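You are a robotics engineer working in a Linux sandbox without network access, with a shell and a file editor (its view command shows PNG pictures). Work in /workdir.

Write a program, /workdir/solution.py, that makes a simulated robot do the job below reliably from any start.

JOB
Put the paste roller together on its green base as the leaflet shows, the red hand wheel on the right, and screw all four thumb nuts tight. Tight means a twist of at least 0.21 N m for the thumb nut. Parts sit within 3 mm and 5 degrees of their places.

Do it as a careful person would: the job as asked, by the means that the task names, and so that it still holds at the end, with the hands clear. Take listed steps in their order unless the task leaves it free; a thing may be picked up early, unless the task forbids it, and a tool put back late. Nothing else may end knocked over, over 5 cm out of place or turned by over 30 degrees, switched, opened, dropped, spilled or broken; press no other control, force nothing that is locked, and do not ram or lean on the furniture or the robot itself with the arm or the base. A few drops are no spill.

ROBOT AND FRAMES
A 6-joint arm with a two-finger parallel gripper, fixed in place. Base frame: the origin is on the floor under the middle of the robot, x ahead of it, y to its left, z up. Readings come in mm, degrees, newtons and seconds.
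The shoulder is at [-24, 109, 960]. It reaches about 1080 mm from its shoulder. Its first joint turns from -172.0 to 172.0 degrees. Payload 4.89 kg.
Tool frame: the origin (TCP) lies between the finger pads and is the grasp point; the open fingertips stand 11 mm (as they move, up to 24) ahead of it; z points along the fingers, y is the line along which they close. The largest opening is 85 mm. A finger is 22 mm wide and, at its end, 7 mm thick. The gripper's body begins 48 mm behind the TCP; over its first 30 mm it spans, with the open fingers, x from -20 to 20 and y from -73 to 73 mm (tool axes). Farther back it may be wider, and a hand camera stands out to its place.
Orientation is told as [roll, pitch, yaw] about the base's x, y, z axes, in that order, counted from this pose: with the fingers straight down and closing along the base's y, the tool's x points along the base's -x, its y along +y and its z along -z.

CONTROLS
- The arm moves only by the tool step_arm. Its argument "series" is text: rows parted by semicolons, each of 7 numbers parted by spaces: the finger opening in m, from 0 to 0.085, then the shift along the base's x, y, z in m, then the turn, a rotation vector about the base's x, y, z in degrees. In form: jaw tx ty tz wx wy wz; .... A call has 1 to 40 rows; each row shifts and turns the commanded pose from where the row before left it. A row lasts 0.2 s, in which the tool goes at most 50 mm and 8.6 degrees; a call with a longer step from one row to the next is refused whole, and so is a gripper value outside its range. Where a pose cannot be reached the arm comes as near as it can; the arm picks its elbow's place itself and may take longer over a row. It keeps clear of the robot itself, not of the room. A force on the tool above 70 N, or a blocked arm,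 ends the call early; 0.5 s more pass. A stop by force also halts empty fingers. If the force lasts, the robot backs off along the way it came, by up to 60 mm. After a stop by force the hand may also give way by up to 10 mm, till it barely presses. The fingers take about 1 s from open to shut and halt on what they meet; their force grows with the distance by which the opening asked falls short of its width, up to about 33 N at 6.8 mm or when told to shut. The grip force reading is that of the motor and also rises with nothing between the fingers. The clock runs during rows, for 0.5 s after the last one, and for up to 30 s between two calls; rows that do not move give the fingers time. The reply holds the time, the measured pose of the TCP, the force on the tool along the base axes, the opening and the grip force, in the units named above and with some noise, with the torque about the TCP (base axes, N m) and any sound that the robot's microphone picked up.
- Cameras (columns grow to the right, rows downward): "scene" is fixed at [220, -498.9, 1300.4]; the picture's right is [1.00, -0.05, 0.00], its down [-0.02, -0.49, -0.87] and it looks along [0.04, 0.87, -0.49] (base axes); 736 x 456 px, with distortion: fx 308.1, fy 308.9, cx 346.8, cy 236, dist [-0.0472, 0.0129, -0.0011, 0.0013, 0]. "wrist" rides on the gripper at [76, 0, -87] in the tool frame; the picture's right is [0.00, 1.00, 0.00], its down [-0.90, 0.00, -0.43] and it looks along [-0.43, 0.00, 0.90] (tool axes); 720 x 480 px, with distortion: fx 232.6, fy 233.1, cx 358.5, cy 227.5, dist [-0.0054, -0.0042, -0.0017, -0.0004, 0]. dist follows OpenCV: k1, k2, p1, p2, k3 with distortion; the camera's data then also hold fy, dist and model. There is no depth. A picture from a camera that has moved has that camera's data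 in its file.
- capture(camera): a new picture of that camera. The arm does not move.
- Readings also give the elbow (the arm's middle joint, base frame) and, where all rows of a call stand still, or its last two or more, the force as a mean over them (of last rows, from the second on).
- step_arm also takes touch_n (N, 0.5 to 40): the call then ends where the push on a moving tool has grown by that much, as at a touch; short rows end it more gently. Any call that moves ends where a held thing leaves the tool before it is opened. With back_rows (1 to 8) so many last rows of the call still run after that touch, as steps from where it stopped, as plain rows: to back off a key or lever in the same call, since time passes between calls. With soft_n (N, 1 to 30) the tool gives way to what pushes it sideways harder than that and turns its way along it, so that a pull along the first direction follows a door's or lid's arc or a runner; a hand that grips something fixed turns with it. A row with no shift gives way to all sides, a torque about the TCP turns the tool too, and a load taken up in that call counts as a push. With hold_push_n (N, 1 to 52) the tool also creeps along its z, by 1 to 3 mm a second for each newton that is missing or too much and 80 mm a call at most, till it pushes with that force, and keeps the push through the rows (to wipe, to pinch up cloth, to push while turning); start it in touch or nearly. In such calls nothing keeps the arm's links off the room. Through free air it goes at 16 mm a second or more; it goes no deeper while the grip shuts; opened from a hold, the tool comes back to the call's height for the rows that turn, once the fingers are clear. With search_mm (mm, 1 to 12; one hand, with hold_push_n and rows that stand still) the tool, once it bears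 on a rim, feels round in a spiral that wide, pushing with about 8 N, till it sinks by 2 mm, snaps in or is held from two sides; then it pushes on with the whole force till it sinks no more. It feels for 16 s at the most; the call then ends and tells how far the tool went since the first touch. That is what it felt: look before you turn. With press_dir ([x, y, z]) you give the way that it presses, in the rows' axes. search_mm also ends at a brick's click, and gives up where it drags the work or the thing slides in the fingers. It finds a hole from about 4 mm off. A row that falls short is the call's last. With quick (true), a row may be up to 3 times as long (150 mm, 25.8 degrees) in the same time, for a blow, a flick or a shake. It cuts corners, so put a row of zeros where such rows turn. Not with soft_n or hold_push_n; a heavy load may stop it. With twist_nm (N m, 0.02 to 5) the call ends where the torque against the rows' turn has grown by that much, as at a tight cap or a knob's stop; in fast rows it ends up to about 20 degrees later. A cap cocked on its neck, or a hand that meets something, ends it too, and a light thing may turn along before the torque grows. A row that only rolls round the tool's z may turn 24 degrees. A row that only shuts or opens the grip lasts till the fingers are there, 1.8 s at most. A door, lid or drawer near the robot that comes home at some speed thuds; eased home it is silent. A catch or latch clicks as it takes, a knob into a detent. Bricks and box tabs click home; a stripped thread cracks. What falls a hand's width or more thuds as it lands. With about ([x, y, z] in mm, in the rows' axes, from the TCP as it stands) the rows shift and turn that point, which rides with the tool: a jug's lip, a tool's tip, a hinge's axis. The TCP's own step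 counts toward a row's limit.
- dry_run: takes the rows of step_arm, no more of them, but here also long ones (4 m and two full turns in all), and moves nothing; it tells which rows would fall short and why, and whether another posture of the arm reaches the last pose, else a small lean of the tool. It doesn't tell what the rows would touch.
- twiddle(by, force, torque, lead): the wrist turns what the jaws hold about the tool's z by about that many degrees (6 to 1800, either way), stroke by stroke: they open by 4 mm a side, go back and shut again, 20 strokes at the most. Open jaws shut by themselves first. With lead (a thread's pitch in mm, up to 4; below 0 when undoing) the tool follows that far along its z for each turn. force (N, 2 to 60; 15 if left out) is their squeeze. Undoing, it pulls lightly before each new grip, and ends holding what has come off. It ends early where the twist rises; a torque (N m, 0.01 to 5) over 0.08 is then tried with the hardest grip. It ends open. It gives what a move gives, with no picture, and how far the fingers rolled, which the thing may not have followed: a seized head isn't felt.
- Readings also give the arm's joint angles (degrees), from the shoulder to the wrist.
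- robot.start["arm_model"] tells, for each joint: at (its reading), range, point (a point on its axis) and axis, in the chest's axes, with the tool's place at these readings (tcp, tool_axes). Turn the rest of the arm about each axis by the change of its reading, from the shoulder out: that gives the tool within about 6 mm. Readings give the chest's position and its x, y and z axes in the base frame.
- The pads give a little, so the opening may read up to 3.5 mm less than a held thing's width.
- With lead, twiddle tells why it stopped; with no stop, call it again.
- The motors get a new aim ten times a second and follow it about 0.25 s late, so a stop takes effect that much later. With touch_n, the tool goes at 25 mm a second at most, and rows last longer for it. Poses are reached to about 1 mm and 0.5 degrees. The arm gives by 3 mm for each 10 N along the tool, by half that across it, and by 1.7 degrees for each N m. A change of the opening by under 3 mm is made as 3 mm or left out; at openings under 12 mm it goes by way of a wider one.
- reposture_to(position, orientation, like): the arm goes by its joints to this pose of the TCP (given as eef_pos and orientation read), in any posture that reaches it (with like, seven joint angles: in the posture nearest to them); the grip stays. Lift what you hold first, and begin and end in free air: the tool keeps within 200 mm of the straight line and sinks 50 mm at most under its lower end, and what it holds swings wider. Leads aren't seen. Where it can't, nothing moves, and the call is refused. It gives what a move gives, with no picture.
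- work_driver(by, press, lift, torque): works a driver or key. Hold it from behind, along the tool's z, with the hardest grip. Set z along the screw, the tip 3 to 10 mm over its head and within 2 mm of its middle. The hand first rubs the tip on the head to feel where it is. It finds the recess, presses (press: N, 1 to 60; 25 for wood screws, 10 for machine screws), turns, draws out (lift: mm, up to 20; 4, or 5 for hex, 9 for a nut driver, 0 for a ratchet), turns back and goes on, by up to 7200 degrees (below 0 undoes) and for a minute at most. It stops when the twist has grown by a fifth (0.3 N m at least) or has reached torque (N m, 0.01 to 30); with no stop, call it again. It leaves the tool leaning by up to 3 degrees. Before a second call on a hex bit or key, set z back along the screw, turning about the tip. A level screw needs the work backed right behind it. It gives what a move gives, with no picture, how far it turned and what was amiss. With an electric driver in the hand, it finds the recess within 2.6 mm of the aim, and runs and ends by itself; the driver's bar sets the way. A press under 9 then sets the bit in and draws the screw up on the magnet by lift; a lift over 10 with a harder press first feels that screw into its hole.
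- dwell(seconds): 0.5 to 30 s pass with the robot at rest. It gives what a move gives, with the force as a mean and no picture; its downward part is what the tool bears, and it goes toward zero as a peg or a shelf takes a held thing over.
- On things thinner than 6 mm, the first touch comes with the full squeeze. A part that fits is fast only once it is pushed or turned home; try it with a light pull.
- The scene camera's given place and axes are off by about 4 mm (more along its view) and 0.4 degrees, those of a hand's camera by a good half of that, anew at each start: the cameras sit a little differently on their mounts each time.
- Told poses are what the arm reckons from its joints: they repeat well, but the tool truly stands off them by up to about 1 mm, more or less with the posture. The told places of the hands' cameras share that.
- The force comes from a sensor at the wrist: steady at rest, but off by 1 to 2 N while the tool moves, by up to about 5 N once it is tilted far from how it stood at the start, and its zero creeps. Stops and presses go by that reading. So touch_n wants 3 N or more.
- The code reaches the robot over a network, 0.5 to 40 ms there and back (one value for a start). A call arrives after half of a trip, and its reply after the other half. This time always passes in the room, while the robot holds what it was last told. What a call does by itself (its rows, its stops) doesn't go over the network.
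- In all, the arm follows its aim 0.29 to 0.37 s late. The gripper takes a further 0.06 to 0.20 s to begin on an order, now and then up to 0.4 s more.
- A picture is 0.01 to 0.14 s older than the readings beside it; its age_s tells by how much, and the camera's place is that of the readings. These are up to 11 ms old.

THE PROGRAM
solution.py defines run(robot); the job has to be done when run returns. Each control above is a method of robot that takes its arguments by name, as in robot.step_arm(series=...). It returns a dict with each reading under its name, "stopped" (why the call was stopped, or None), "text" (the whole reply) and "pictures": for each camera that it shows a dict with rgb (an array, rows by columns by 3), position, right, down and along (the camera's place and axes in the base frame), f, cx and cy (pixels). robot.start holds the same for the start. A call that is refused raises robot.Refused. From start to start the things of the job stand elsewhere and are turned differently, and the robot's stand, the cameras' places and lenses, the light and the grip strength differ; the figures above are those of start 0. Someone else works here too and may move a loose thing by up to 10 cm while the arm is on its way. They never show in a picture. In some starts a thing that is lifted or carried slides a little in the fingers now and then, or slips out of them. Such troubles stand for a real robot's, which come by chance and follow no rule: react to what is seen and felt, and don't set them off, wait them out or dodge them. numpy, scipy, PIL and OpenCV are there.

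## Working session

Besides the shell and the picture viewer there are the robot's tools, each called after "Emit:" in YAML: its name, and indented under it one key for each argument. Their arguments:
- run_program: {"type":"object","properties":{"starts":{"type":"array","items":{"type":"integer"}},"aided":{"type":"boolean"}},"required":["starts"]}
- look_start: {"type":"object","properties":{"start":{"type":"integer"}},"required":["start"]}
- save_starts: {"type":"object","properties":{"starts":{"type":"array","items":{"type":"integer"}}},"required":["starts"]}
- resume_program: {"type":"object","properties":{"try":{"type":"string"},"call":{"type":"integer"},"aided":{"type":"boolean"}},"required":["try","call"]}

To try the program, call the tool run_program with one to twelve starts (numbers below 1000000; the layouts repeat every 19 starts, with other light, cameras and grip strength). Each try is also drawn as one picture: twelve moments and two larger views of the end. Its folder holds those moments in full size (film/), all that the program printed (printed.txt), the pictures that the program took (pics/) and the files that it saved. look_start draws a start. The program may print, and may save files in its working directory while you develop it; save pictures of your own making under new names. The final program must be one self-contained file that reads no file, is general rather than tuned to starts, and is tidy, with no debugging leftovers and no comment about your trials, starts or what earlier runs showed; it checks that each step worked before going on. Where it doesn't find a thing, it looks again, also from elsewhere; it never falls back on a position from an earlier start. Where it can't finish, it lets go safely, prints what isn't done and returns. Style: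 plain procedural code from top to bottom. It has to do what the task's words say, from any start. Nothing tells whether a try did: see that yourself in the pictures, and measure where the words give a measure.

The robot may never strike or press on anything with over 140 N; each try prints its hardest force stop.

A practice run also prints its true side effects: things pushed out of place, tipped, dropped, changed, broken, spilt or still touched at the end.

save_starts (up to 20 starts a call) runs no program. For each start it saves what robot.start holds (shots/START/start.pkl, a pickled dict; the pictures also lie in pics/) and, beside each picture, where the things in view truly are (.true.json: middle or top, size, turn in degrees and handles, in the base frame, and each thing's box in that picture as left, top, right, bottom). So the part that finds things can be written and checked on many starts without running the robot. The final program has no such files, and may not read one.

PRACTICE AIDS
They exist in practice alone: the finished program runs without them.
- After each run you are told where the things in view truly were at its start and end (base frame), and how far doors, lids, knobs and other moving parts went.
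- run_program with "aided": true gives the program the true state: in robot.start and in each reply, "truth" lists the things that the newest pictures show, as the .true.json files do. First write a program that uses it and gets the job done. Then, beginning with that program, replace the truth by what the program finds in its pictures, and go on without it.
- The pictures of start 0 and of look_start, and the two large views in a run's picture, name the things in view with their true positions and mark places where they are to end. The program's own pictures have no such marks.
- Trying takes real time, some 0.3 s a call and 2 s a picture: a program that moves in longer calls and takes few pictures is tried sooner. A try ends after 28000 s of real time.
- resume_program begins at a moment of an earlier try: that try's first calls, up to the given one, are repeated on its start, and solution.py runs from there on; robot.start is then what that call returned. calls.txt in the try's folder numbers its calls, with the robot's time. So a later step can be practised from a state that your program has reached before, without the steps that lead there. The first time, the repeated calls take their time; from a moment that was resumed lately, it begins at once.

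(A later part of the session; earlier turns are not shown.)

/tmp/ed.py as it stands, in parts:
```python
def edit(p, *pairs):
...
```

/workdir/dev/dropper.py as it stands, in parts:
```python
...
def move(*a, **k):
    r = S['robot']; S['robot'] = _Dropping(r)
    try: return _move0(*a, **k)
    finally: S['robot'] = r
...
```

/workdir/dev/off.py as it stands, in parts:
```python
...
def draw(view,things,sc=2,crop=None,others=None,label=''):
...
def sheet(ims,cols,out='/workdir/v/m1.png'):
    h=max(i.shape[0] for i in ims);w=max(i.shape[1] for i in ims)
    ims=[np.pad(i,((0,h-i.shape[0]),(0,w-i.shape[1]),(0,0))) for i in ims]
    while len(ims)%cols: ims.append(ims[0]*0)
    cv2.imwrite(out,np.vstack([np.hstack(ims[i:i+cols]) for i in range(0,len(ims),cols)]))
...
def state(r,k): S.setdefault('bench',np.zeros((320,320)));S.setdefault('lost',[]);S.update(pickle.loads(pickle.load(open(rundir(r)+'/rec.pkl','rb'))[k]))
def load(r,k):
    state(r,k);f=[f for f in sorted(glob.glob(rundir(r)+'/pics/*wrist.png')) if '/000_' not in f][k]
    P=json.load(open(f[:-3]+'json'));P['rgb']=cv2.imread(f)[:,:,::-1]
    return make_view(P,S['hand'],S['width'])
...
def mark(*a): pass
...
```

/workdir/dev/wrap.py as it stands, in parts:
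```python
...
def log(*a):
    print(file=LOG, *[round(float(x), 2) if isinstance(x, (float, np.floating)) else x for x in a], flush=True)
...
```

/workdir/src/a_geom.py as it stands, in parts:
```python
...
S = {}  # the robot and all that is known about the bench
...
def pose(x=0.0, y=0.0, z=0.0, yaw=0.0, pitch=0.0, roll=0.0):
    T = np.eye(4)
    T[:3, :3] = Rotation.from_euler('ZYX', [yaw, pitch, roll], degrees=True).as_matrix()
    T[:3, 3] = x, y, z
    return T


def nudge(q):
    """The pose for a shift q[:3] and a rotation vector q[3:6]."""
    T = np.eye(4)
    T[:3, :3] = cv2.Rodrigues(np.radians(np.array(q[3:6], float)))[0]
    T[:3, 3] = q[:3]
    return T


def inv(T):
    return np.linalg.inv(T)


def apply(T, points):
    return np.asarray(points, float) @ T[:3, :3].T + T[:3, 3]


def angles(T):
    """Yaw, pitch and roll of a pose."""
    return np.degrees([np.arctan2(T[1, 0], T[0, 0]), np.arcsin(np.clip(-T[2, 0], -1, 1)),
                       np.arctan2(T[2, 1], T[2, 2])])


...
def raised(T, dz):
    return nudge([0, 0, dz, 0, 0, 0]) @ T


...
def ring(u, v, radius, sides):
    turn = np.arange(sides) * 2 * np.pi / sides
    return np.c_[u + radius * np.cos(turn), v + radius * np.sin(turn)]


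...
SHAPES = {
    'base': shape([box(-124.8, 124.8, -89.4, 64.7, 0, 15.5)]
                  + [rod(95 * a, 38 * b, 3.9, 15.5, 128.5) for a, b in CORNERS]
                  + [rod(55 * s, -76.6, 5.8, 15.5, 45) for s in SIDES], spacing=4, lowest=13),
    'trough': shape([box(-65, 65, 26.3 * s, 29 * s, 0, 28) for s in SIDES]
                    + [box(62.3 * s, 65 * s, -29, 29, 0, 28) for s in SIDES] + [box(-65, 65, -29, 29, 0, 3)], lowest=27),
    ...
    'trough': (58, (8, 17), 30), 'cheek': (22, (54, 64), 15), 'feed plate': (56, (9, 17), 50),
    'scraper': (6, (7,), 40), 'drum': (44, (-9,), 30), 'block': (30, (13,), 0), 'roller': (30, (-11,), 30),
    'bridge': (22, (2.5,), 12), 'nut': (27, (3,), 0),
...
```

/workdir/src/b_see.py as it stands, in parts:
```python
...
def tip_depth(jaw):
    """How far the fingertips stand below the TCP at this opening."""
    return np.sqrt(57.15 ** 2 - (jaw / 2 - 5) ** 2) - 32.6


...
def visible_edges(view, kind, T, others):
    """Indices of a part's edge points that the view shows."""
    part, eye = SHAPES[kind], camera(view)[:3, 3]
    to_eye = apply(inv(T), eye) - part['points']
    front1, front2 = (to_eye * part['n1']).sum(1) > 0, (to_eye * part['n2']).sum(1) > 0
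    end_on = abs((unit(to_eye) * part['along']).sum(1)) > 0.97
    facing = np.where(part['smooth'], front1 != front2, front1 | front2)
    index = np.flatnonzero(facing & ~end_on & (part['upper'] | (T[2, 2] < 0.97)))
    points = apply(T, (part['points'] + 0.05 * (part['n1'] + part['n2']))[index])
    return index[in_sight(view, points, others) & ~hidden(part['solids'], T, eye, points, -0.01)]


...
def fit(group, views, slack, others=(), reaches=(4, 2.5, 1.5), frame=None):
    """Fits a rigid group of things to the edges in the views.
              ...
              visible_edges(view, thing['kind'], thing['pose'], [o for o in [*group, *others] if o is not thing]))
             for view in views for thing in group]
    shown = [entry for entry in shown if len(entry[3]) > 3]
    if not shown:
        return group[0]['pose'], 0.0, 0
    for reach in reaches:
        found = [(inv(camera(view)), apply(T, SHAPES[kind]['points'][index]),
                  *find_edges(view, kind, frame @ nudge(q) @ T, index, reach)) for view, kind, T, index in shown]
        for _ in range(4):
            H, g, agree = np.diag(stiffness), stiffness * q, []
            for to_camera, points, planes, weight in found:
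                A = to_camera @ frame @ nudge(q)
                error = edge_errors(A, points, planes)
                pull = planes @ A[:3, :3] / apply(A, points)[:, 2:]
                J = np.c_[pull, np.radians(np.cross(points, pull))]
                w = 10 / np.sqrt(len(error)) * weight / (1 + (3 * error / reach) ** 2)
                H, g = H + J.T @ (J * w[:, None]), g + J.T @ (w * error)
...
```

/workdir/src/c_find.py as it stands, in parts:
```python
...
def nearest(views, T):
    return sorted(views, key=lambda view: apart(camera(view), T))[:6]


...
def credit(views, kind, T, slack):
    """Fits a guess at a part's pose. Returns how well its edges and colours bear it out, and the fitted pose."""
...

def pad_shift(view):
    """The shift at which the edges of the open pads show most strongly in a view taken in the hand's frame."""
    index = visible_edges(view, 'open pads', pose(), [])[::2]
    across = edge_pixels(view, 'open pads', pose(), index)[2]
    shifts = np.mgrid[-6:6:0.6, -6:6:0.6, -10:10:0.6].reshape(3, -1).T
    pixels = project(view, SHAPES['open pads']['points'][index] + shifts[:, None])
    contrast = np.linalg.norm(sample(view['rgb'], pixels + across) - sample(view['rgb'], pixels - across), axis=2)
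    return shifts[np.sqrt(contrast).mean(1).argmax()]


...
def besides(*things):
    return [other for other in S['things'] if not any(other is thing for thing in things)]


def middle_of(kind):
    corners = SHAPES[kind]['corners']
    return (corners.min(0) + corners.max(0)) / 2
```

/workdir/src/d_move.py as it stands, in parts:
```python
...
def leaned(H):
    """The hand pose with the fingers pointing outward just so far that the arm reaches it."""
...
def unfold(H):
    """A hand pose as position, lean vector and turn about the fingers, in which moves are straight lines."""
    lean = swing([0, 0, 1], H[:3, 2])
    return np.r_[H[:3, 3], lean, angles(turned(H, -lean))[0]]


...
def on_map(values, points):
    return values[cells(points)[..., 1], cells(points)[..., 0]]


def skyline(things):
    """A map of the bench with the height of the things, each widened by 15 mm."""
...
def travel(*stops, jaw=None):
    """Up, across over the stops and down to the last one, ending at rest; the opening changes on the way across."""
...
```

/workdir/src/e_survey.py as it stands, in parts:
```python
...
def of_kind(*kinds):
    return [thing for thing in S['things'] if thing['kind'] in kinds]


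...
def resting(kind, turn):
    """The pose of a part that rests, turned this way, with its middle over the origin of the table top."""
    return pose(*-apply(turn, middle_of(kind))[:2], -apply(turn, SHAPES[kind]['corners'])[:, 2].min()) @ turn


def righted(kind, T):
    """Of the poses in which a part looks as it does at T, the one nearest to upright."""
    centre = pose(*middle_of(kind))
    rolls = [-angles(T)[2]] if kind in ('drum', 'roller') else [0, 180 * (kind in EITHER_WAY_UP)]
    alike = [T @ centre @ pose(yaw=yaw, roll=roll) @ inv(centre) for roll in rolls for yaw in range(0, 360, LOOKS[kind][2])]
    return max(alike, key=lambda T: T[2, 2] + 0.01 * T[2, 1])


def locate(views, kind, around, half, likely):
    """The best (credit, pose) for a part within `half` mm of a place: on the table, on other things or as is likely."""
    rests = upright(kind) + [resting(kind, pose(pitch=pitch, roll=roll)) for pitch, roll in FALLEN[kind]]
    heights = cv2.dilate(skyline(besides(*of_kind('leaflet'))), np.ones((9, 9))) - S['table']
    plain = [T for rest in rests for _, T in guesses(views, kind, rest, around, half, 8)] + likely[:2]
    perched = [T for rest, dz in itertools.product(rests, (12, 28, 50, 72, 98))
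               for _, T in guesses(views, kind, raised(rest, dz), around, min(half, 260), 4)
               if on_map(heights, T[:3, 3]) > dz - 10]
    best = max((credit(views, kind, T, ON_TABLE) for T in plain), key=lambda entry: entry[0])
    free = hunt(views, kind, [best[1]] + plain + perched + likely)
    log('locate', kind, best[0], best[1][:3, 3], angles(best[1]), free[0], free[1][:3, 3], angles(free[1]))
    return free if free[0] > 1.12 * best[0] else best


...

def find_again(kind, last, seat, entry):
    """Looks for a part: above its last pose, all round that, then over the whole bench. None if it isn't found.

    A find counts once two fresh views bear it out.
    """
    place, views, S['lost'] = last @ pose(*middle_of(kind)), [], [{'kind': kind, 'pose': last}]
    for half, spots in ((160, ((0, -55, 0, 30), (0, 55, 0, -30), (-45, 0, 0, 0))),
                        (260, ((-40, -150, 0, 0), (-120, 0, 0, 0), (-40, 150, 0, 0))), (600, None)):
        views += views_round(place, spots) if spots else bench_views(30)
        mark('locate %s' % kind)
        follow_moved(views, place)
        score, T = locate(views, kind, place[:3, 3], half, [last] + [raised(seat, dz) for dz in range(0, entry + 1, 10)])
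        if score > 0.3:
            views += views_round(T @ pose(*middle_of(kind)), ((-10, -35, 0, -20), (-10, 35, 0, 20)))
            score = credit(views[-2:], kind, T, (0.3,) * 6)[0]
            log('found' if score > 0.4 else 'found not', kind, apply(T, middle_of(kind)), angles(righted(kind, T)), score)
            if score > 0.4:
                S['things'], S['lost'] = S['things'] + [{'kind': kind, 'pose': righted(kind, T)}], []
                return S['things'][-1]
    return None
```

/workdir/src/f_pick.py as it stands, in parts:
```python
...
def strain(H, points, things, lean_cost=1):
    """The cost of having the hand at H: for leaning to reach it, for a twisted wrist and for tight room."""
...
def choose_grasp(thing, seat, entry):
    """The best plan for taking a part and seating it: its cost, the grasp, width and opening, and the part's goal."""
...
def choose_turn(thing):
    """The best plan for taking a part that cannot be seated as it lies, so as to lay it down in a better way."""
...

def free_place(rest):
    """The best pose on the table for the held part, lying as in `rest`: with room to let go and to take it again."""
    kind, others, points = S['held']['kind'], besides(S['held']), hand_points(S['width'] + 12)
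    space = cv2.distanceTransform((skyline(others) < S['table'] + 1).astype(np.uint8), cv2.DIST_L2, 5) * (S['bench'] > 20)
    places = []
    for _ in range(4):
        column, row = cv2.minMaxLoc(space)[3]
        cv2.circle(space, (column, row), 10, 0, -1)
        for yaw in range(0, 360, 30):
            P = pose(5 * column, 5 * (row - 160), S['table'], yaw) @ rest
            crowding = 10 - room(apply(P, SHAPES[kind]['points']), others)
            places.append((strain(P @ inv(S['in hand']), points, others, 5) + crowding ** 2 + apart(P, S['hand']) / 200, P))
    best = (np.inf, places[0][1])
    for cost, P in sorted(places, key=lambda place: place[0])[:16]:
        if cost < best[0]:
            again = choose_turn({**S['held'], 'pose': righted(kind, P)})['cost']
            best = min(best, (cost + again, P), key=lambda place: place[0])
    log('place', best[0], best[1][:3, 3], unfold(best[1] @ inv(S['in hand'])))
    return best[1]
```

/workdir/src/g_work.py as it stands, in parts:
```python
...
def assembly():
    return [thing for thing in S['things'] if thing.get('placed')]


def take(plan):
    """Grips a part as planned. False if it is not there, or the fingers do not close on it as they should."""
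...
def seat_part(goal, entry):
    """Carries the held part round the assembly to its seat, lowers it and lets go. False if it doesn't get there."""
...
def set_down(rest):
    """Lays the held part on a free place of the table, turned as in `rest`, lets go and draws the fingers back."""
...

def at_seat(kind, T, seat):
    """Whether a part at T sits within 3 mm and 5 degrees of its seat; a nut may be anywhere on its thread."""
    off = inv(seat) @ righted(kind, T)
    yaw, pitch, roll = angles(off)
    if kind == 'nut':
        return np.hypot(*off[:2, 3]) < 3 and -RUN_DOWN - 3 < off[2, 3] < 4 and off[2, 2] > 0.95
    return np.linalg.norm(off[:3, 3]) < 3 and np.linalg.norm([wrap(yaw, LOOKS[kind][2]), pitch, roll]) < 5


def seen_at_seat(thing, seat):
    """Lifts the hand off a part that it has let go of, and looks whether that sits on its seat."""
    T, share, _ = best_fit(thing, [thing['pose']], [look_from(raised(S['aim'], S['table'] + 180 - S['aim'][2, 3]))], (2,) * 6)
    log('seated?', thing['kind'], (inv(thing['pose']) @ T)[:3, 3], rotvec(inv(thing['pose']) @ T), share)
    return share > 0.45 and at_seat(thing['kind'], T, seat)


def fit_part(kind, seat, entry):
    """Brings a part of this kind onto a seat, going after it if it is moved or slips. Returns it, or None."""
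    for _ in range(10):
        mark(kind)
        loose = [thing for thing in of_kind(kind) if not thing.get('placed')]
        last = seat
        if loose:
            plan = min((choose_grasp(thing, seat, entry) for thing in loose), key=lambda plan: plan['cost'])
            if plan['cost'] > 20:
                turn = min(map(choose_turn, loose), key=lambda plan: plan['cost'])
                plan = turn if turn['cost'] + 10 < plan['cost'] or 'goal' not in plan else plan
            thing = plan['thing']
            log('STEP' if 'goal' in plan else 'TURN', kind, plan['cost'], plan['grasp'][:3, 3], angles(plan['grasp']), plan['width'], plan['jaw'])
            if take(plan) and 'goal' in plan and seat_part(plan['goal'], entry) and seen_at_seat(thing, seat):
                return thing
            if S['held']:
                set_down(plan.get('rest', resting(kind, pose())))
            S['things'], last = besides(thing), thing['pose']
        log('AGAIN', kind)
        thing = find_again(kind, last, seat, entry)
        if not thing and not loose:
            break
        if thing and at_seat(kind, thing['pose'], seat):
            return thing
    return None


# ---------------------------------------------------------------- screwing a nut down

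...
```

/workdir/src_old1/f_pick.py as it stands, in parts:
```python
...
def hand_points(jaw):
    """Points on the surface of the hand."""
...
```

```bash
cd /workdir; cat > dev/sum2.sh <<'E'
#!/bin/bash
# sum2.sh RUN_START kind : the story of one kind of part
f=/workdir/runs/${1%_*}_start${1#*_}/log.txt
awk -v k="$2" '/^(STEP|TURN) /{on=index($0,k)>0} on' $f | grep -E "^(STEP|TURN|PUT|BAD|found|refit|grip|held|place|TRUE new|seated)|left the tool|thud${3:+|$3}" | sed 's/ F \[.*\] w / w /; s/; the commanded.*//; s/ rel .*//; s/  */ /g; s/\.0\b//g' | cut -c1-110
E
chmod +x dev/sum2.sh; dev/sum2.sh 021_33 trough | head -24; echo; dev/sum2.sh 021_8 scraper | head -34
```

```text
STEP trough 1.92 [ 0. 0. 27.27] [180. -0. 0.] 58 70
refit trough [ 0.29 -0.25 0.15] [ 0. -0. -0.08] 0.9 248
grip 58 33.3
held [ 0.38 -0.2 0.88] [ 0.01 0.05 -0.11] 0.66
BAD luck: dropped trough row 2 [ -35.58 -150.38 64.06]
TRUE new ('paste trough', 725, 208, 754, -76, 0)
found trough [725.3 208.24 755.27] [104.1 -0.78 176.46] 0.84
TURN trough 4.68 [-14.9 0. -0.9] [180. -45. 180.] 58 70
refit trough [ 0.58 -0.77 -0.74] [-0. 0. -0.31] 0.96 202
grip 59.2 30.2
held [ 0.08 -0.01 -0.72] [-0.13 -0.11 -0.34] 0.83
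place 0.24 [706. 170. 805.45] [704.54 170.01 820.79 0.15 -44.89 0. 0.4 ]
PUT trough
TRUE new ('paste trough', 720, 169, 805, -3, 90)
found trough [719.3 169.62 805.02] [31.3 90. 34.38] 0.87
TURN trough 0 [-14.9 0. 28.9] [ 0. -45. 0.] 58 70
refit trough [ 0.52 0.02 -1.07] [-0. -0. -0.76] 0.68 154
grip 58 28.5
held [ 0.52 0.01 -0.52] [-0.16 -0.05 -0.13] 0.68
place 8.51 [710. 230. 740.45] [694.37 229.99 769.34 0.18 -44.95 0. 0.19]
PUT trough
TRUE new ('paste trough', 708, 230, 754, 180, 180)
found trough [708.2 230.22 754.1 ] [ -0.07 -0. 180. ] 0.81
TURN trough 4 [-14.9 0. -0.9] [ 0. 45. 180.] 58 70

STEP scraper 0.87 [ 0. 0. 31.51] [180. -0. 0.] 6 18
refit scraper [ 1.2 0.07 -0.19] [0. 0. 0.05] 0.89 128
grip 5.9 42.9
held [ 0.14 0.05 -0.21] [-0.02 -0.02 0.05] 0.82
BAD luck: dropped scraper row 17 [ -0.17 -84.56 116.19]
TRUE new ('scraper', 771, 127, 752, 84, 0)
found scraper [770.98 126.88 751.86] [-96.26 0. 0. ] 0.89
STEP scraper 52.6 [40. -0. 31.51] [180. -0. 0.] 6 18
refit scraper [ 0.19 -0.01 0.18] [ 0. -0. -0.04] 0.99 144
grip 17.2 0.1
BAD grip
found scraper [770.99 126.62 752.09] [-96.29 -0. 0. ] 0.9
STEP scraper 53.26 [42.93 -0. 33.05] [180. -10. 0.] 6 18
refit scraper [0.05 0.37 0.07] [ 0. -0. -0.03] 1 144
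grip 18 0.1
BAD grip
found scraper [771.16 126.4 752.08] [-96.27 -0. 0. ] 0.89
STEP scraper 57.44 [40. 0. 31.51] [ 0. -0. 0.] 6 18
refit scraper [-0.12 0.01 -0.01] [-0. 0. -0.04] 1 126
grip 17.6 0.2
BAD grip
found scraper [771.31 126.82 751.75] [-96.29 -0. 0. ] 0.91
STEP scraper 59.36 [42.93 0. 33.05] [ 0. 10. 0.] 6 18
refit scraper [-0.38 -0.36 0.16] [-0. 0. -0.03] 1 142
grip 17.6 0.1
BAD grip
found scraper [771.17 126.74 751.95] [-96.26 -0. 0. ] 0.9
STEP scraper 57.05 [30. -0. 31.51] [180. -0. 0.] 6 18
refit scraper [0.23 0.21 0.12] [ 0. -0. -0.03] 1 142
grip 17.6 0.1
BAD grip
found scraper [771.12 126.45 752.03] [-96.25 -0. 0. ] 0.9
STEP scraper 56.95 [32.93 -0. 33.05] [180. -10. 0.] 6 18
refit scraper [0.13 0.49 0.08] [ 0. -0. -0.07] 1 144
```

```bash
cd /workdir && dev/sum2.sh 021_12 scraper | sed -n 5,22p; echo; dev/sum2.sh 021_15 scraper | grep -v "^refit\|^place"| sed -n 4,30p; echo; dev/sum2.sh 021_9 scraper | grep -v "^refit\|^place" | sed -n 4,20p;  echo; dev/sum2.sh 021_13 scraper | grep -v "^refit\|^place" | sed -n 4,20p
```

```text
BAD luck: dropped scraper row 16 [ 0.91 -66.54 142.55]
TRUE new ('scraper', 672, 246, 743, 86, 90)
found scraper [671.26 246.08 743.47] [86.4 -0. 90. ] 0.7
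TURN scraper 859.17 [-42.23 19.79 12. ] [-120. -0. 90.] 24 29
refit scraper [ 0.42 -0.44 -0.06] [ 0. -0. 0.13] 0.95 125
grip 28.8 0
BAD grip
found scraper [671.46 246.33 743.43] [86.32 -0. 90. ] 0.67
TURN scraper 871.76 [-42.23 19.79 12. ] [-120. -0. 90.] 24 29
refit scraper [ 0.24 -0.83 -0.09] [0. 0. 0.26] 0.99 96
grip 29.1 0.1
BAD grip
found scraper [671.46 246.05 743.43] [86.3 -0. 90. ] 0.72
TURN scraper 874.16 [-42.23 19.79 12. ] [-120. -0. 90.] 24 29
refit scraper [ 0.21 -0.42 -0.09] [0. 0. 0.25] 0.99 97
grip 29.6 0.1
BAD grip
found scraper [671.51 245.84 743.01] [86.39 -0.28 83.21] 0.83

BAD luck: dropped scraper row 9 [ -36.02 -123.11 99.13]
TRUE new ('scraper', 653, 101, 743, 74, 90)
found scraper [652.98 100.74 744.12] [-106.23 0.58 99.44] 0.9
TURN scraper 67.74 [-33.65 24.34 12. ] [-165. -0. 90.] 24 36
grip 13.9 3.3
BAD grip
TRUE new ('scraper', 656, 100, 743, 72, 90)
found scraper [656.91 99.79 743.28] [-107.72 0.22 101.24] 0.86
TURN scraper 782.95 [-33.65 24.34 12. ] [ 15. -0. -90.] 24 29
 .183 465.1 [661.8, 133.3, 770.8] [11.8, -14.3, -111.2] w 12.8 5.6 stopped in row 2: the held thing left the t
grip 12.8 5.6
BAD grip
TRUE new ('bearing block', 642, -23, 753, -147, 0)
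TRUE new ('scraper', 669, 97, 743, 82, 90)
BAD moved block 0.36 [635.56 -17.92 739.99] [641.74 -23.32 740.06]
found scraper [669.09 97.14 742.83] [-97.6 0. 90. ] 0.71
TURN scraper 179.37 [-12.23 19.79 12. ] [-120. -0. 90.] 24 29
grip 28.3 0
BAD grip
found scraper [668.96 97.08 743.03] [-97.57 -0. 90. ] 0.72
TURN scraper 174.89 [-12.23 19.79 12. ] [-120. -0. 90.] 24 29
grip 29.2 0
BAD grip
found scraper [668.97 97.16 743.2 ] [-97.53 0. 90. ] 0.7
TURN scraper 171.98 [-12.23 19.79 12. ] [-120. -0. 90.] 24 29
grip 29.2 0.1
BAD grip

BAD luck: dropped scraper row 3 [-136.89 -56.8 172.63]
TRUE new ('scraper', 789, 206, 766, -4, 10)
found scraper [789.18 206.31 766.24] [176.03 -10.06 1.9 ] 0.76
STEP scraper 3.78 [24.45 -0. 33.53] [180. -15. 0.] 6 18
grip 6 42.9
held [0.85 0.03 0.4 ] [ 0.04 -0.3 0.02] 0.97
TRUE new ('scraper', 868, 56, 797, -87, 0)
seated? scraper [ 0.3 0.54 -0.5 ] [-0.22 0.06 0.09] 1

BAD luck: dropped scraper row 13 [ 1.07 -139.95 69.58]
TRUE new ('scraper', 718, 147, 752, 70, 0)
found scraper [718.26 146.66 750.96] [-110.09 -0. 0. ] 0.87
STEP scraper 4.09 [12.93 -0. 33.05] [180. -10. 0.] 6 18
grip 6 24.7
held [-0.48 0.18 0.02] [-0.21 -0.12 -0.01] 1
TRUE new ('scraper', 867, 99, 797, 88, 0)
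seated? scraper [-0.47 0.6 -0.5 ] [-0.25 0.06 0.01] 0.99
```

```bash
cd /workdir && dev/sum2.sh 021_9 nut | grep -v "^refit\|^place\|^held\|^PUT" | cut -c1-75 | tail -52; echo; dev/sum2.sh 021_13 nut locate | grep -v "^refit\|^place" | tail -9
```

```text
grip 28.1 39.7
BAD luck: dropped nut row 9 [-124.98 -31.8 171.83]
TRUE new ('thumb nut', 765, 193, 747, -97, 0)
found nut [765.15 193.38 747.91] [120.03 -0. 0. ] 0.8
STEP nut 0.05 [ 0. 0. 26.91] [-72. -0. 0.] 27 39
grip 27.6 38.5
TRUE new ('thumb nut', 876, 151, 865, 110, 0)
seated? nut [-0.32 -0.14 -0.48] [ 0.04 0.19 -0.17] 0.75
STEP nut 0.05 [ 0. 0. 26.91] [ 0. -0. 0.] 27 39
grip 27.6 37.6
TRUE new ('thumb nut', 808, -42, 865, -71, 0)
seated? nut [ 0.21 -0.31 -0.38] [-0.36 0.25 -0.61] 0.75
STEP nut 43.73 [ 9.99 -0. 29.21] [180. -30. 0.] 27 39
grip 38.7 0.1
BAD grip
found nut [765.31 193.24 747.53] [113.66 -0. 0. ] 0.8
STEP nut 32.83 [ 3.24 -0. 28.46] [180. -10. 0.] 27 39
grip 39.3 0.1
BAD grip
found nut [765.33 193.43 747.71] [99.99 -0. 0. ] 0.8
STEP nut 33.46 [ 0. 0. 26.91] [ 0. -0. 0.] 27 39
grip 39.3 0.3
BAD grip
found nut [765.18 193.34 747.97] [75.71 0. 0. ] 0.78
STEP nut 27.35 [ 2.62 1.9 28.46] [-144. -10. 0.] 27 39
grip 40 0.8
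BAD grip
found nut [765.33 193.38 747.71] [102.87 -0. 0. ] 0.8
STEP nut 20.8 [ 0. 0. 26.91] [ 0. -0. 0.] 27 39
grip 39.3 0.5
BAD grip
found nut [765.35 193.32 747.7 ] [103.24 -0. 0. ] 0.8
STEP nut 21.42 [ 0. 0. 26.91] [ 0. -0. 0.] 27 39
grip 39.3 0.4
BAD grip
found nut [765.01 193.43 748.15] [64.59 0. 0. ] 0.77
STEP nut 37.6 [ 0. 0. 26.91] [36. -0. 0.] 27 39
grip 39.5 0.3
BAD grip
found nut [765.26 193.41 747.71] [106.94 -0. 0. ] 0.8
STEP nut 49.02 [ 3.24 -0. 28.46] [180. -10. 0.] 27 39
grip 39.3 0.1
BAD grip
found nut [765.23 193.42 747.71] [65.59 0. 0. ] 0.79
STEP nut 36.77 [ 0. 0. 26.91] [36. -0. 0.] 27 39
grip 39.5 0
BAD grip
found nut [765.17 193.32 747.76] [103.08 -0. 0. ] 0.8
STEP nut 32.25 [ 0. 0. 26.91] [ 0. -0. 0.] 27 39
grip 39.5 0.4
BAD grip
found nut [765.34 193.25 747.56] [65.81 0. 0. ] 0.79

seated? nut [ 0.05 -0.28 0.34] [0.21 0.34 0.7 ] 0.89
MARK locate nut call 432
locate nut 0.18 [876.43 2.87 854.68] [-92.44 0. 0. ] 0.32 [820.59 24.21 831.1 ] [152.72 66.11 59.44]
found not nut [820.45 31.69 832.67] [-178.33 -2.82 78.1 ] 0.33
MARK locate nut call 442
locate nut 0.18 [876.05 3.51 854.33] [-91.36 0. 0. ] 0.34 [936.13 -53.85 777.91] [56.85 30.85 38.47]
found not nut [941.8 -53.88 783.05] [84.4 5.79 47.5 ] 0.23
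MARK locate nut call 458
locate nut 0.14 [874.35 2.97 854.79] [-87.5 0. 0. ] 0.28 [636.31 494.88 757.51] [ 19.19 46.01 114.84]
```

```bash
cd /workdir && grep -A5 "^STEP nut 2[01]\.\|^STEP nut 43" runs/021_start9/log.txt | grep "^  \." | sed 's/; the comm.*//; s/ T \[[^]]*\]//' | cut -c1-130; cd dev; cat > t18.py <<'P'
from off import *
k=int(sys.argv[1]);ims=[]
for kk in (k-3,k):
    v=load('021_9',kk);state('021_9',k+1)
    ims.append(draw({**v,'rgb':v['rgb']*0.8},of_kind('nut','rack'),1.5,(160,100,560,400),others=S['things']))
sheet(ims,2)
P
python t18.py $(grep -A3 "^STEP nut 20.8" ../runs/021_start9/log.txt | grep pic | awk '{print $2}')
```

```text
  .548 1277.9 [760.9, 201.7, 819.7] [0.1, -29.7, -59.8] F [0.1, -1.5, 0.4] w 38.7 0.1
  .pic 187
  .550 1281.2 [763.0, 202.3, 787.4] [0.0, -29.8, -71.1] F [-0.2, -1.2, 1.6] w 38.7 0.1 stopped in row 13: TOUCH
  .608 1415.5 [765.3, 193.3, 816.9] [-0.1, 0.0, 102.7] F [0.3, -0.9, 0.5] w 39.3 0.0
  .pic 211
  .610 1418.4 [765.5, 193.8, 779.3] [0.0, 0.0, 101.9] F [-0.2, -0.5, 1.0] w 39.3 0.5 stopped in row 11: TOUCH
  .623 1448.2 [764.9, 193.3, 817.0] [-0.1, 0.0, 103.1] F [0.4, -0.8, 0.3] w 39.3 0.0
  .pic 217
  .625 1451.1 [765.2, 194.2, 779.3] [0.0, 0.0, 100.7] F [0.0, -0.2, 1.2] w 39.3 0.4 stopped in row 11: TOUCH
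```

View /workdir/v/m1.png

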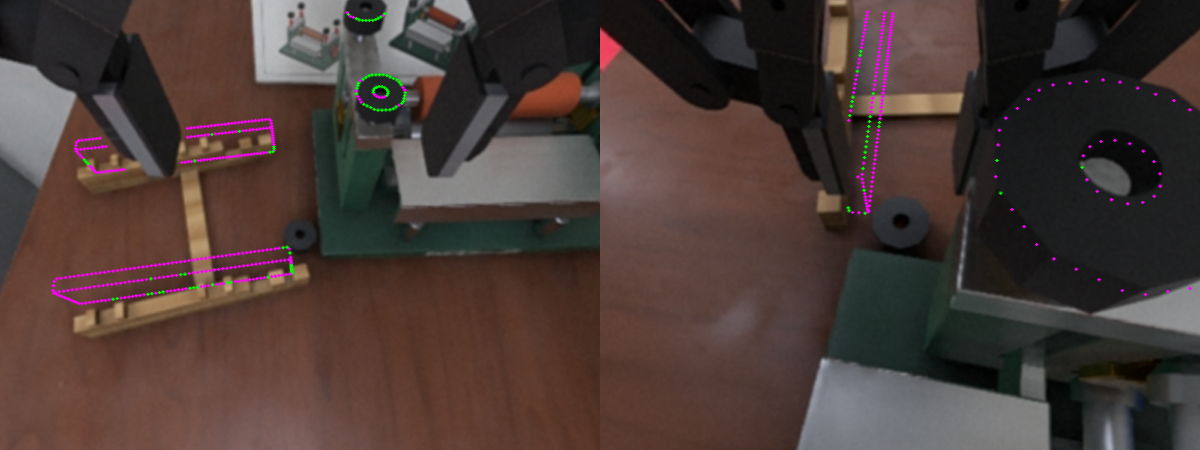

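```bash
cd /workdir; PYTHONPATH=dev python - <<'P'
from ed import edit
edit('src/b_see.py',("(part['upper'] | (T[2, 2] < 0.97))","(part['upper'] | (T[2, 2] < 0.97) | ('all edges' in view))"))
edit('src/a_geom.py',("'scraper': (6, (7,), 40)","'scraper': (6, (7, 18), 60)"))
edit('src/c_find.py',("def pad_shift(",'''def best_flip(views, kind, T):
    """Of a pose and its half turns about the part's axes, which all fill the same box, the one that most edges bear out."""
    centre, views = pose(*middle_of(kind)), [{**view, 'all edges': True} for view in nearest(views, T)]
    flips = [T] + [T @ centre @ nudge([0, 0, 0, *turn]) @ inv(centre) for turn in 180 * np.eye(3)]
    fits = [fit([{'kind': kind, 'pose': flip}], views, (0.5,) * 6, S['things'], (2.5, 1.5)) for flip in flips]
    log('flips', kind, np.array([edges * (share - 0.4) for _, share, edges in fits]))
    return flips[np.argmax([edges * (share - 0.4) for _, share, edges in fits])]


def pad_shift('''))
edit('src/e_survey.py',("(12, 28, 50, 72, 98)","(12, 28, 50, 72, 98, 110)"),
("""            score = credit(views[-2:], kind, T""","""            T = best_flip(views, kind, T)
            score = credit(views[-2:], kind, T"""))
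edit('src/g_work.py',("def at_seat(",'''def draw_free(thing):
    """Draws a part that the fingers cannot get round towards free room, with the shut fingertips resting on it."""
    others, tips, points = besides(thing), hand_points(0), apply(thing['pose'], SHAPES[thing['kind']]['points'])
    space = np.minimum(free_space(others), 40)
    shift = max(ring(0, 0, 45, 24), key=lambda way: sum(on_map(space, points[:, :2] + way * k).mean() for k in (0.3, 0.6, 1)))
    top = pose(*apply(thing['pose'], middle_of(thing['kind']))[:2], points[:, 2].max())
    H = min((top @ pose(yaw=yaw, pitch=pitch) @ pose(z=tip_depth(0)) for yaw in range(-105, 106, 15) for pitch in (0, -15, 15)),
            key=lambda H: strain(H, tips, others) + strain(pose(*shift) @ H, tips, others) - 30 * H[2, 2])
    log('TURN drag', thing['kind'], shift, unfold(H))
    above = raised(H, max(20, skyline(assembly()).max() - top[2, 3]))
    if travel(above, jaw=0) and move(leaned(raised(H, 8)), pace=5, touch_n=8):
        move(raised(S['aim'], S['table'] - top[2, 3] - 6), pace=2, touch_n=4)
        log('grip', S['hand'][:3, 3])
        move(pose(*shift) @ raised(S['aim'], -1.5), pace=4, touch_n=15)
    S['bad grips'] = []


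def at_seat('''),
 (("def fit_part(","# ---------------------------------------------------------------- screwing"),'''def plan_for(thing, seat, entry):
    """The plan to seat a part or, where that is out of the question, to lay it down in a better way."""
    plan = choose_grasp(thing, seat, entry)
    turn = choose_turn(thing) if plan['cost'] > 20 else plan
    return plan if plan['cost'] < turn['cost'] + 10 else {**turn, 'cost': turn['cost'] + 10}


def fit_part(kind, seat, entry):
    """Brings a part of this kind onto a seat, going after it if it is moved or slips. Returns it, or None."""
    S['bad grips'] = []
    for _ in range(12):
        mark(kind)
        plans = [plan_for(thing, seat, entry) for thing in of_kind(kind) if not thing.get('placed')]
        if plans:
            plan = min(plans, key=lambda plan: plan['cost'])
            thing = plan['thing']
            log('STEP' if 'goal' in plan else 'TURN', kind, plan['cost'], plan['grasp'][:3, 3], angles(plan['grasp']), plan['width'], plan['jaw'])
            if plan['cost'] > 60 or len(S['bad grips']) > 1:
                draw_free(thing)
            elif take(plan) and 'goal' in plan and seat_part(plan['goal'], entry) and seen_at_seat(thing, seat):
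                return thing
            if S['held']:
                set_down(plan.get('rest', resting(kind, pose())))
            S['things'], S['lost'] = besides(thing), S['lost'] + [thing]
        log('AGAIN', kind)
        thing = find_again(kind, seat, entry)
        if not thing and not plans:
            break
        if thing and at_seat(kind, thing['pose'], seat):
            return thing
    return None


'''))
edit('src/e_survey.py',
 ("def find_again(kind, last, seat, entry):","def find_again(kind, seat, entry):"),
 ("""    place, views, S['lost'] = last @ pose(*middle_of(kind)), [], [{'kind': kind, 'pose': last}]
""","""    last = S['lost'][-1]['pose'] if S['lost'] else seat
    place, views = last @ pose(*middle_of(kind)), []
"""),
 ("righted(kind, T)}], []","righted(kind, T)}], S['lost'][:-1]"))
edit('src/f_pick.py',
 ("def free_place(",'''def free_space(things):
    """A map of how far each place is from the things and from the edge of the working area; below zero inside them."""
    taken = ((skyline(things) > S['table'] + 1) | (S['bench'] < -20)).astype(np.uint8)
    return 5 * (cv2.distanceTransform(1 - taken, cv2.DIST_L2, 5) - cv2.distanceTransform(taken, cv2.DIST_L2, 5))


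def free_place('''),
 (("    space = cv2.distanceTransform((skyline(others)","    for _ in range(4)"),"    space, places = free_space(others), []\n"))
P
cat > dev/t20.py <<'E'
"""best_flip on the finds of old runs, against the truth"""
from off import *
import off
for d in sorted(glob.glob('/workdir/runs/02[01]*')):
    r=os.path.basename(d).replace('start','');pic=0;seen=set();out=[]
    for l in open(d+'/log.txt'):
        if '.pic' in l: pic=int(l.split()[-1])
        if l.startswith('found') and 'not' not in l:
            kind=l[6:l.index(' [')];c,a=[np.array(x.split(']')[0].split(),float) for x in l.split('[')[1:3]]
            key=(kind,*np.round(c/15))
            if key in seen: continue
            seen.add(key);n=5 if r<'022' and r>'021' else 3
            V=[load(r,k) for k in range(pic-n+1,pic+1)]
            T=pose(*c,*a)@pose(*-middle_of(kind));L=[];off.log=lambda *a:L.append(a[2])
            F=best_flip(V,kind,T)
            tr=min([(np.linalg.norm(c-t['centre']),t['tilt'],t['yaw']) for t in S['truth'] if kind in t['name'] and 'base' not in t['name']],default=(99,0,0))
            if tr[0]<6 and kind not in('block','bridge','roller'):
                tilt=round(np.degrees(np.arccos(F[2,2].clip(-1,1))))
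                print(r,kind,L[0].round().astype(int),tilt,tr[1],'' if abs(tilt-tr[1])<15 or kind=='drum' else 'WRONG')
E
cd dev; python t20.py
```

```text
020_0 nut [123  80  80 123] 0 0 
020_0 nut [123  88  88 123] 0 0 
020_0 nut [ 53 -29 -29  53] 0 0 
020_14 cheek [409 157 157 409] 81 81 
020_14 cheek [169 121 121 169] 81 81 
020_2 trough [511 492 492 511] 7 7 
020_2 feed plate [365   6  80 229] 15 14 
020_2 nut [162 105 105 162] 0 0 
020_3 trough [430 436 436 430] 180 0 WRONG
020_3 cheek [491 223 223 491] 0 0 
020_3 feed plate [456  84 132 285] 39 39 
020_3 feed plate [437  81 121 287] 44 44 
020_3 nut [107   2   2 107] 0 0 
020_3 nut [142 188 188 142] 180 180 
020_4 cheek [436 232 232 436] 90 90 
020_4 scraper [279 249 249 279] 11 0 
020_4 drum [253 253   5   5] 0 99 
020_4 drum [265 265  38  38] 3 109 
020_4 nut [137  86  86 137] 0 0 
020_4 nut [137  80  80 137] 0 0 
020_4 nut [ 66 -18 -18  66] 0 0 
021_12 cheek [550 211 211 550] 15 15 
021_12 scraper [457 310 310 457] 90 90 
021_13 cheek [454 222 222 454] 28 28 
021_13 cheek [728 289 289 728] 9 10 
021_13 scraper [568 392 392 568] 0 0 
021_13 drum [438 438  10  10] 0 0 
021_13 nut [236 177 177 236] 0 0 
021_15 cheek [782 288 288 782] 77 77 
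021_15 cheek [656 387 387 656] 90 90 
021_15 cheek [723 326 326 723] 0 0 
021_15 scraper [600 397 397 600] 99 90 
021_15 scraper [456 253 253 456] 90 90 
021_33 trough [777 621 621 777] 176 0 WRONG
021_33 trough [776 573 573 776] 90 90 
021_33 trough [757 252 252 757] 180 180 
021_33 trough [816 335 335 816] 180 180 
021_8 cheek [525 287 287 525] 33 33 
021_8 cheek [670 275 275 670] 14 14 
021_8 scraper [609 456 456 609] 0 0 
021_9 trough [762 715 715 762] 0 0 
021_9 cheek [772 384 384 772] 0 0 
021_9 cheek [757 392 392 757] 90 90 
021_9 cheek [541 403 403 541] 90 90 
021_9 cheek [757 374 374 757] 0 0 
021_9 scraper [517 415 415 517] 10 10 
021_9 drum [410 410   2   2] 7 7 
021_9 drum [421 421  29  29] 7 7 
021_9 drum [452 452  11  11] 173 7 
021_9 drum [418 418   7   7] 7 7 
021_9 nut [246 170 170 246] 0 0 
021_9 nut [206 145 145 206] 0 0 
```

```bash
cd /workdir && wc -l src/*.py && ls dev
```

```text
  199 src/a_geom.py
  153 src/b_see.py
  191 src/c_find.py
  152 src/d_move.py
  135 src/e_survey.py
  159 src/f_pick.py
  288 src/g_work.py
 1277 total
all_truth.pkl
ba0.py
build.sh
cal_0_cam.pkl
cal_0_eef.pkl
cal_0_mix.pkl
cal_10_cam.pkl
cal_10_eef.pkl
cal_10_mix.pkl
cal_11_cam.pkl
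cal_11_eef.pkl
cal_11_mix.pkl
cal_12_cam.pkl
cal_12_eef.pkl
cal_12_mix.pkl
cal_14_cam.pkl
cal_14_eef.pkl
cal_14_mix.pkl
cal_15_cam.pkl
cal_15_eef.pkl
cal_15_mix.pkl
cal_17_cam.pkl
cal_17_eef.pkl
cal_17_mix.pkl
cal_18_cam.pkl
cal_18_eef.pkl
cal_18_mix.pkl
cal_2_cam.pkl
cal_2_eef.pkl
cal_2_mix.pkl
cal_5_cam.pkl
cal_5_eef.pkl
cal_5_mix.pkl
cal_6_cam.pkl
cal_6_eef.pkl
cal_6_mix.pkl
cal_9_cam.pkl
cal_9_eef.pkl
cal_9_mix.pkl
colours.pkl
dropper.py
ed.py
layouts.py
lib0.py
meas.py
mont.py
noscrew.py
o1.txt
o2.txt
off.py
par.sh
resume.sh
resumed.py
show.py
sum.sh
sum2.sh
t1.py
t10.py
t11.py
t12.py
t13.py
t14.py
t15.py
t16.py
t17.py
t18.py
t19.py
t2.py
t20.py
t3.py
t4.py
t5.py
t6.py
t7.py
t8.py
t9.py
tt7.pkl
wrap.py
x1.py
x2.py
```

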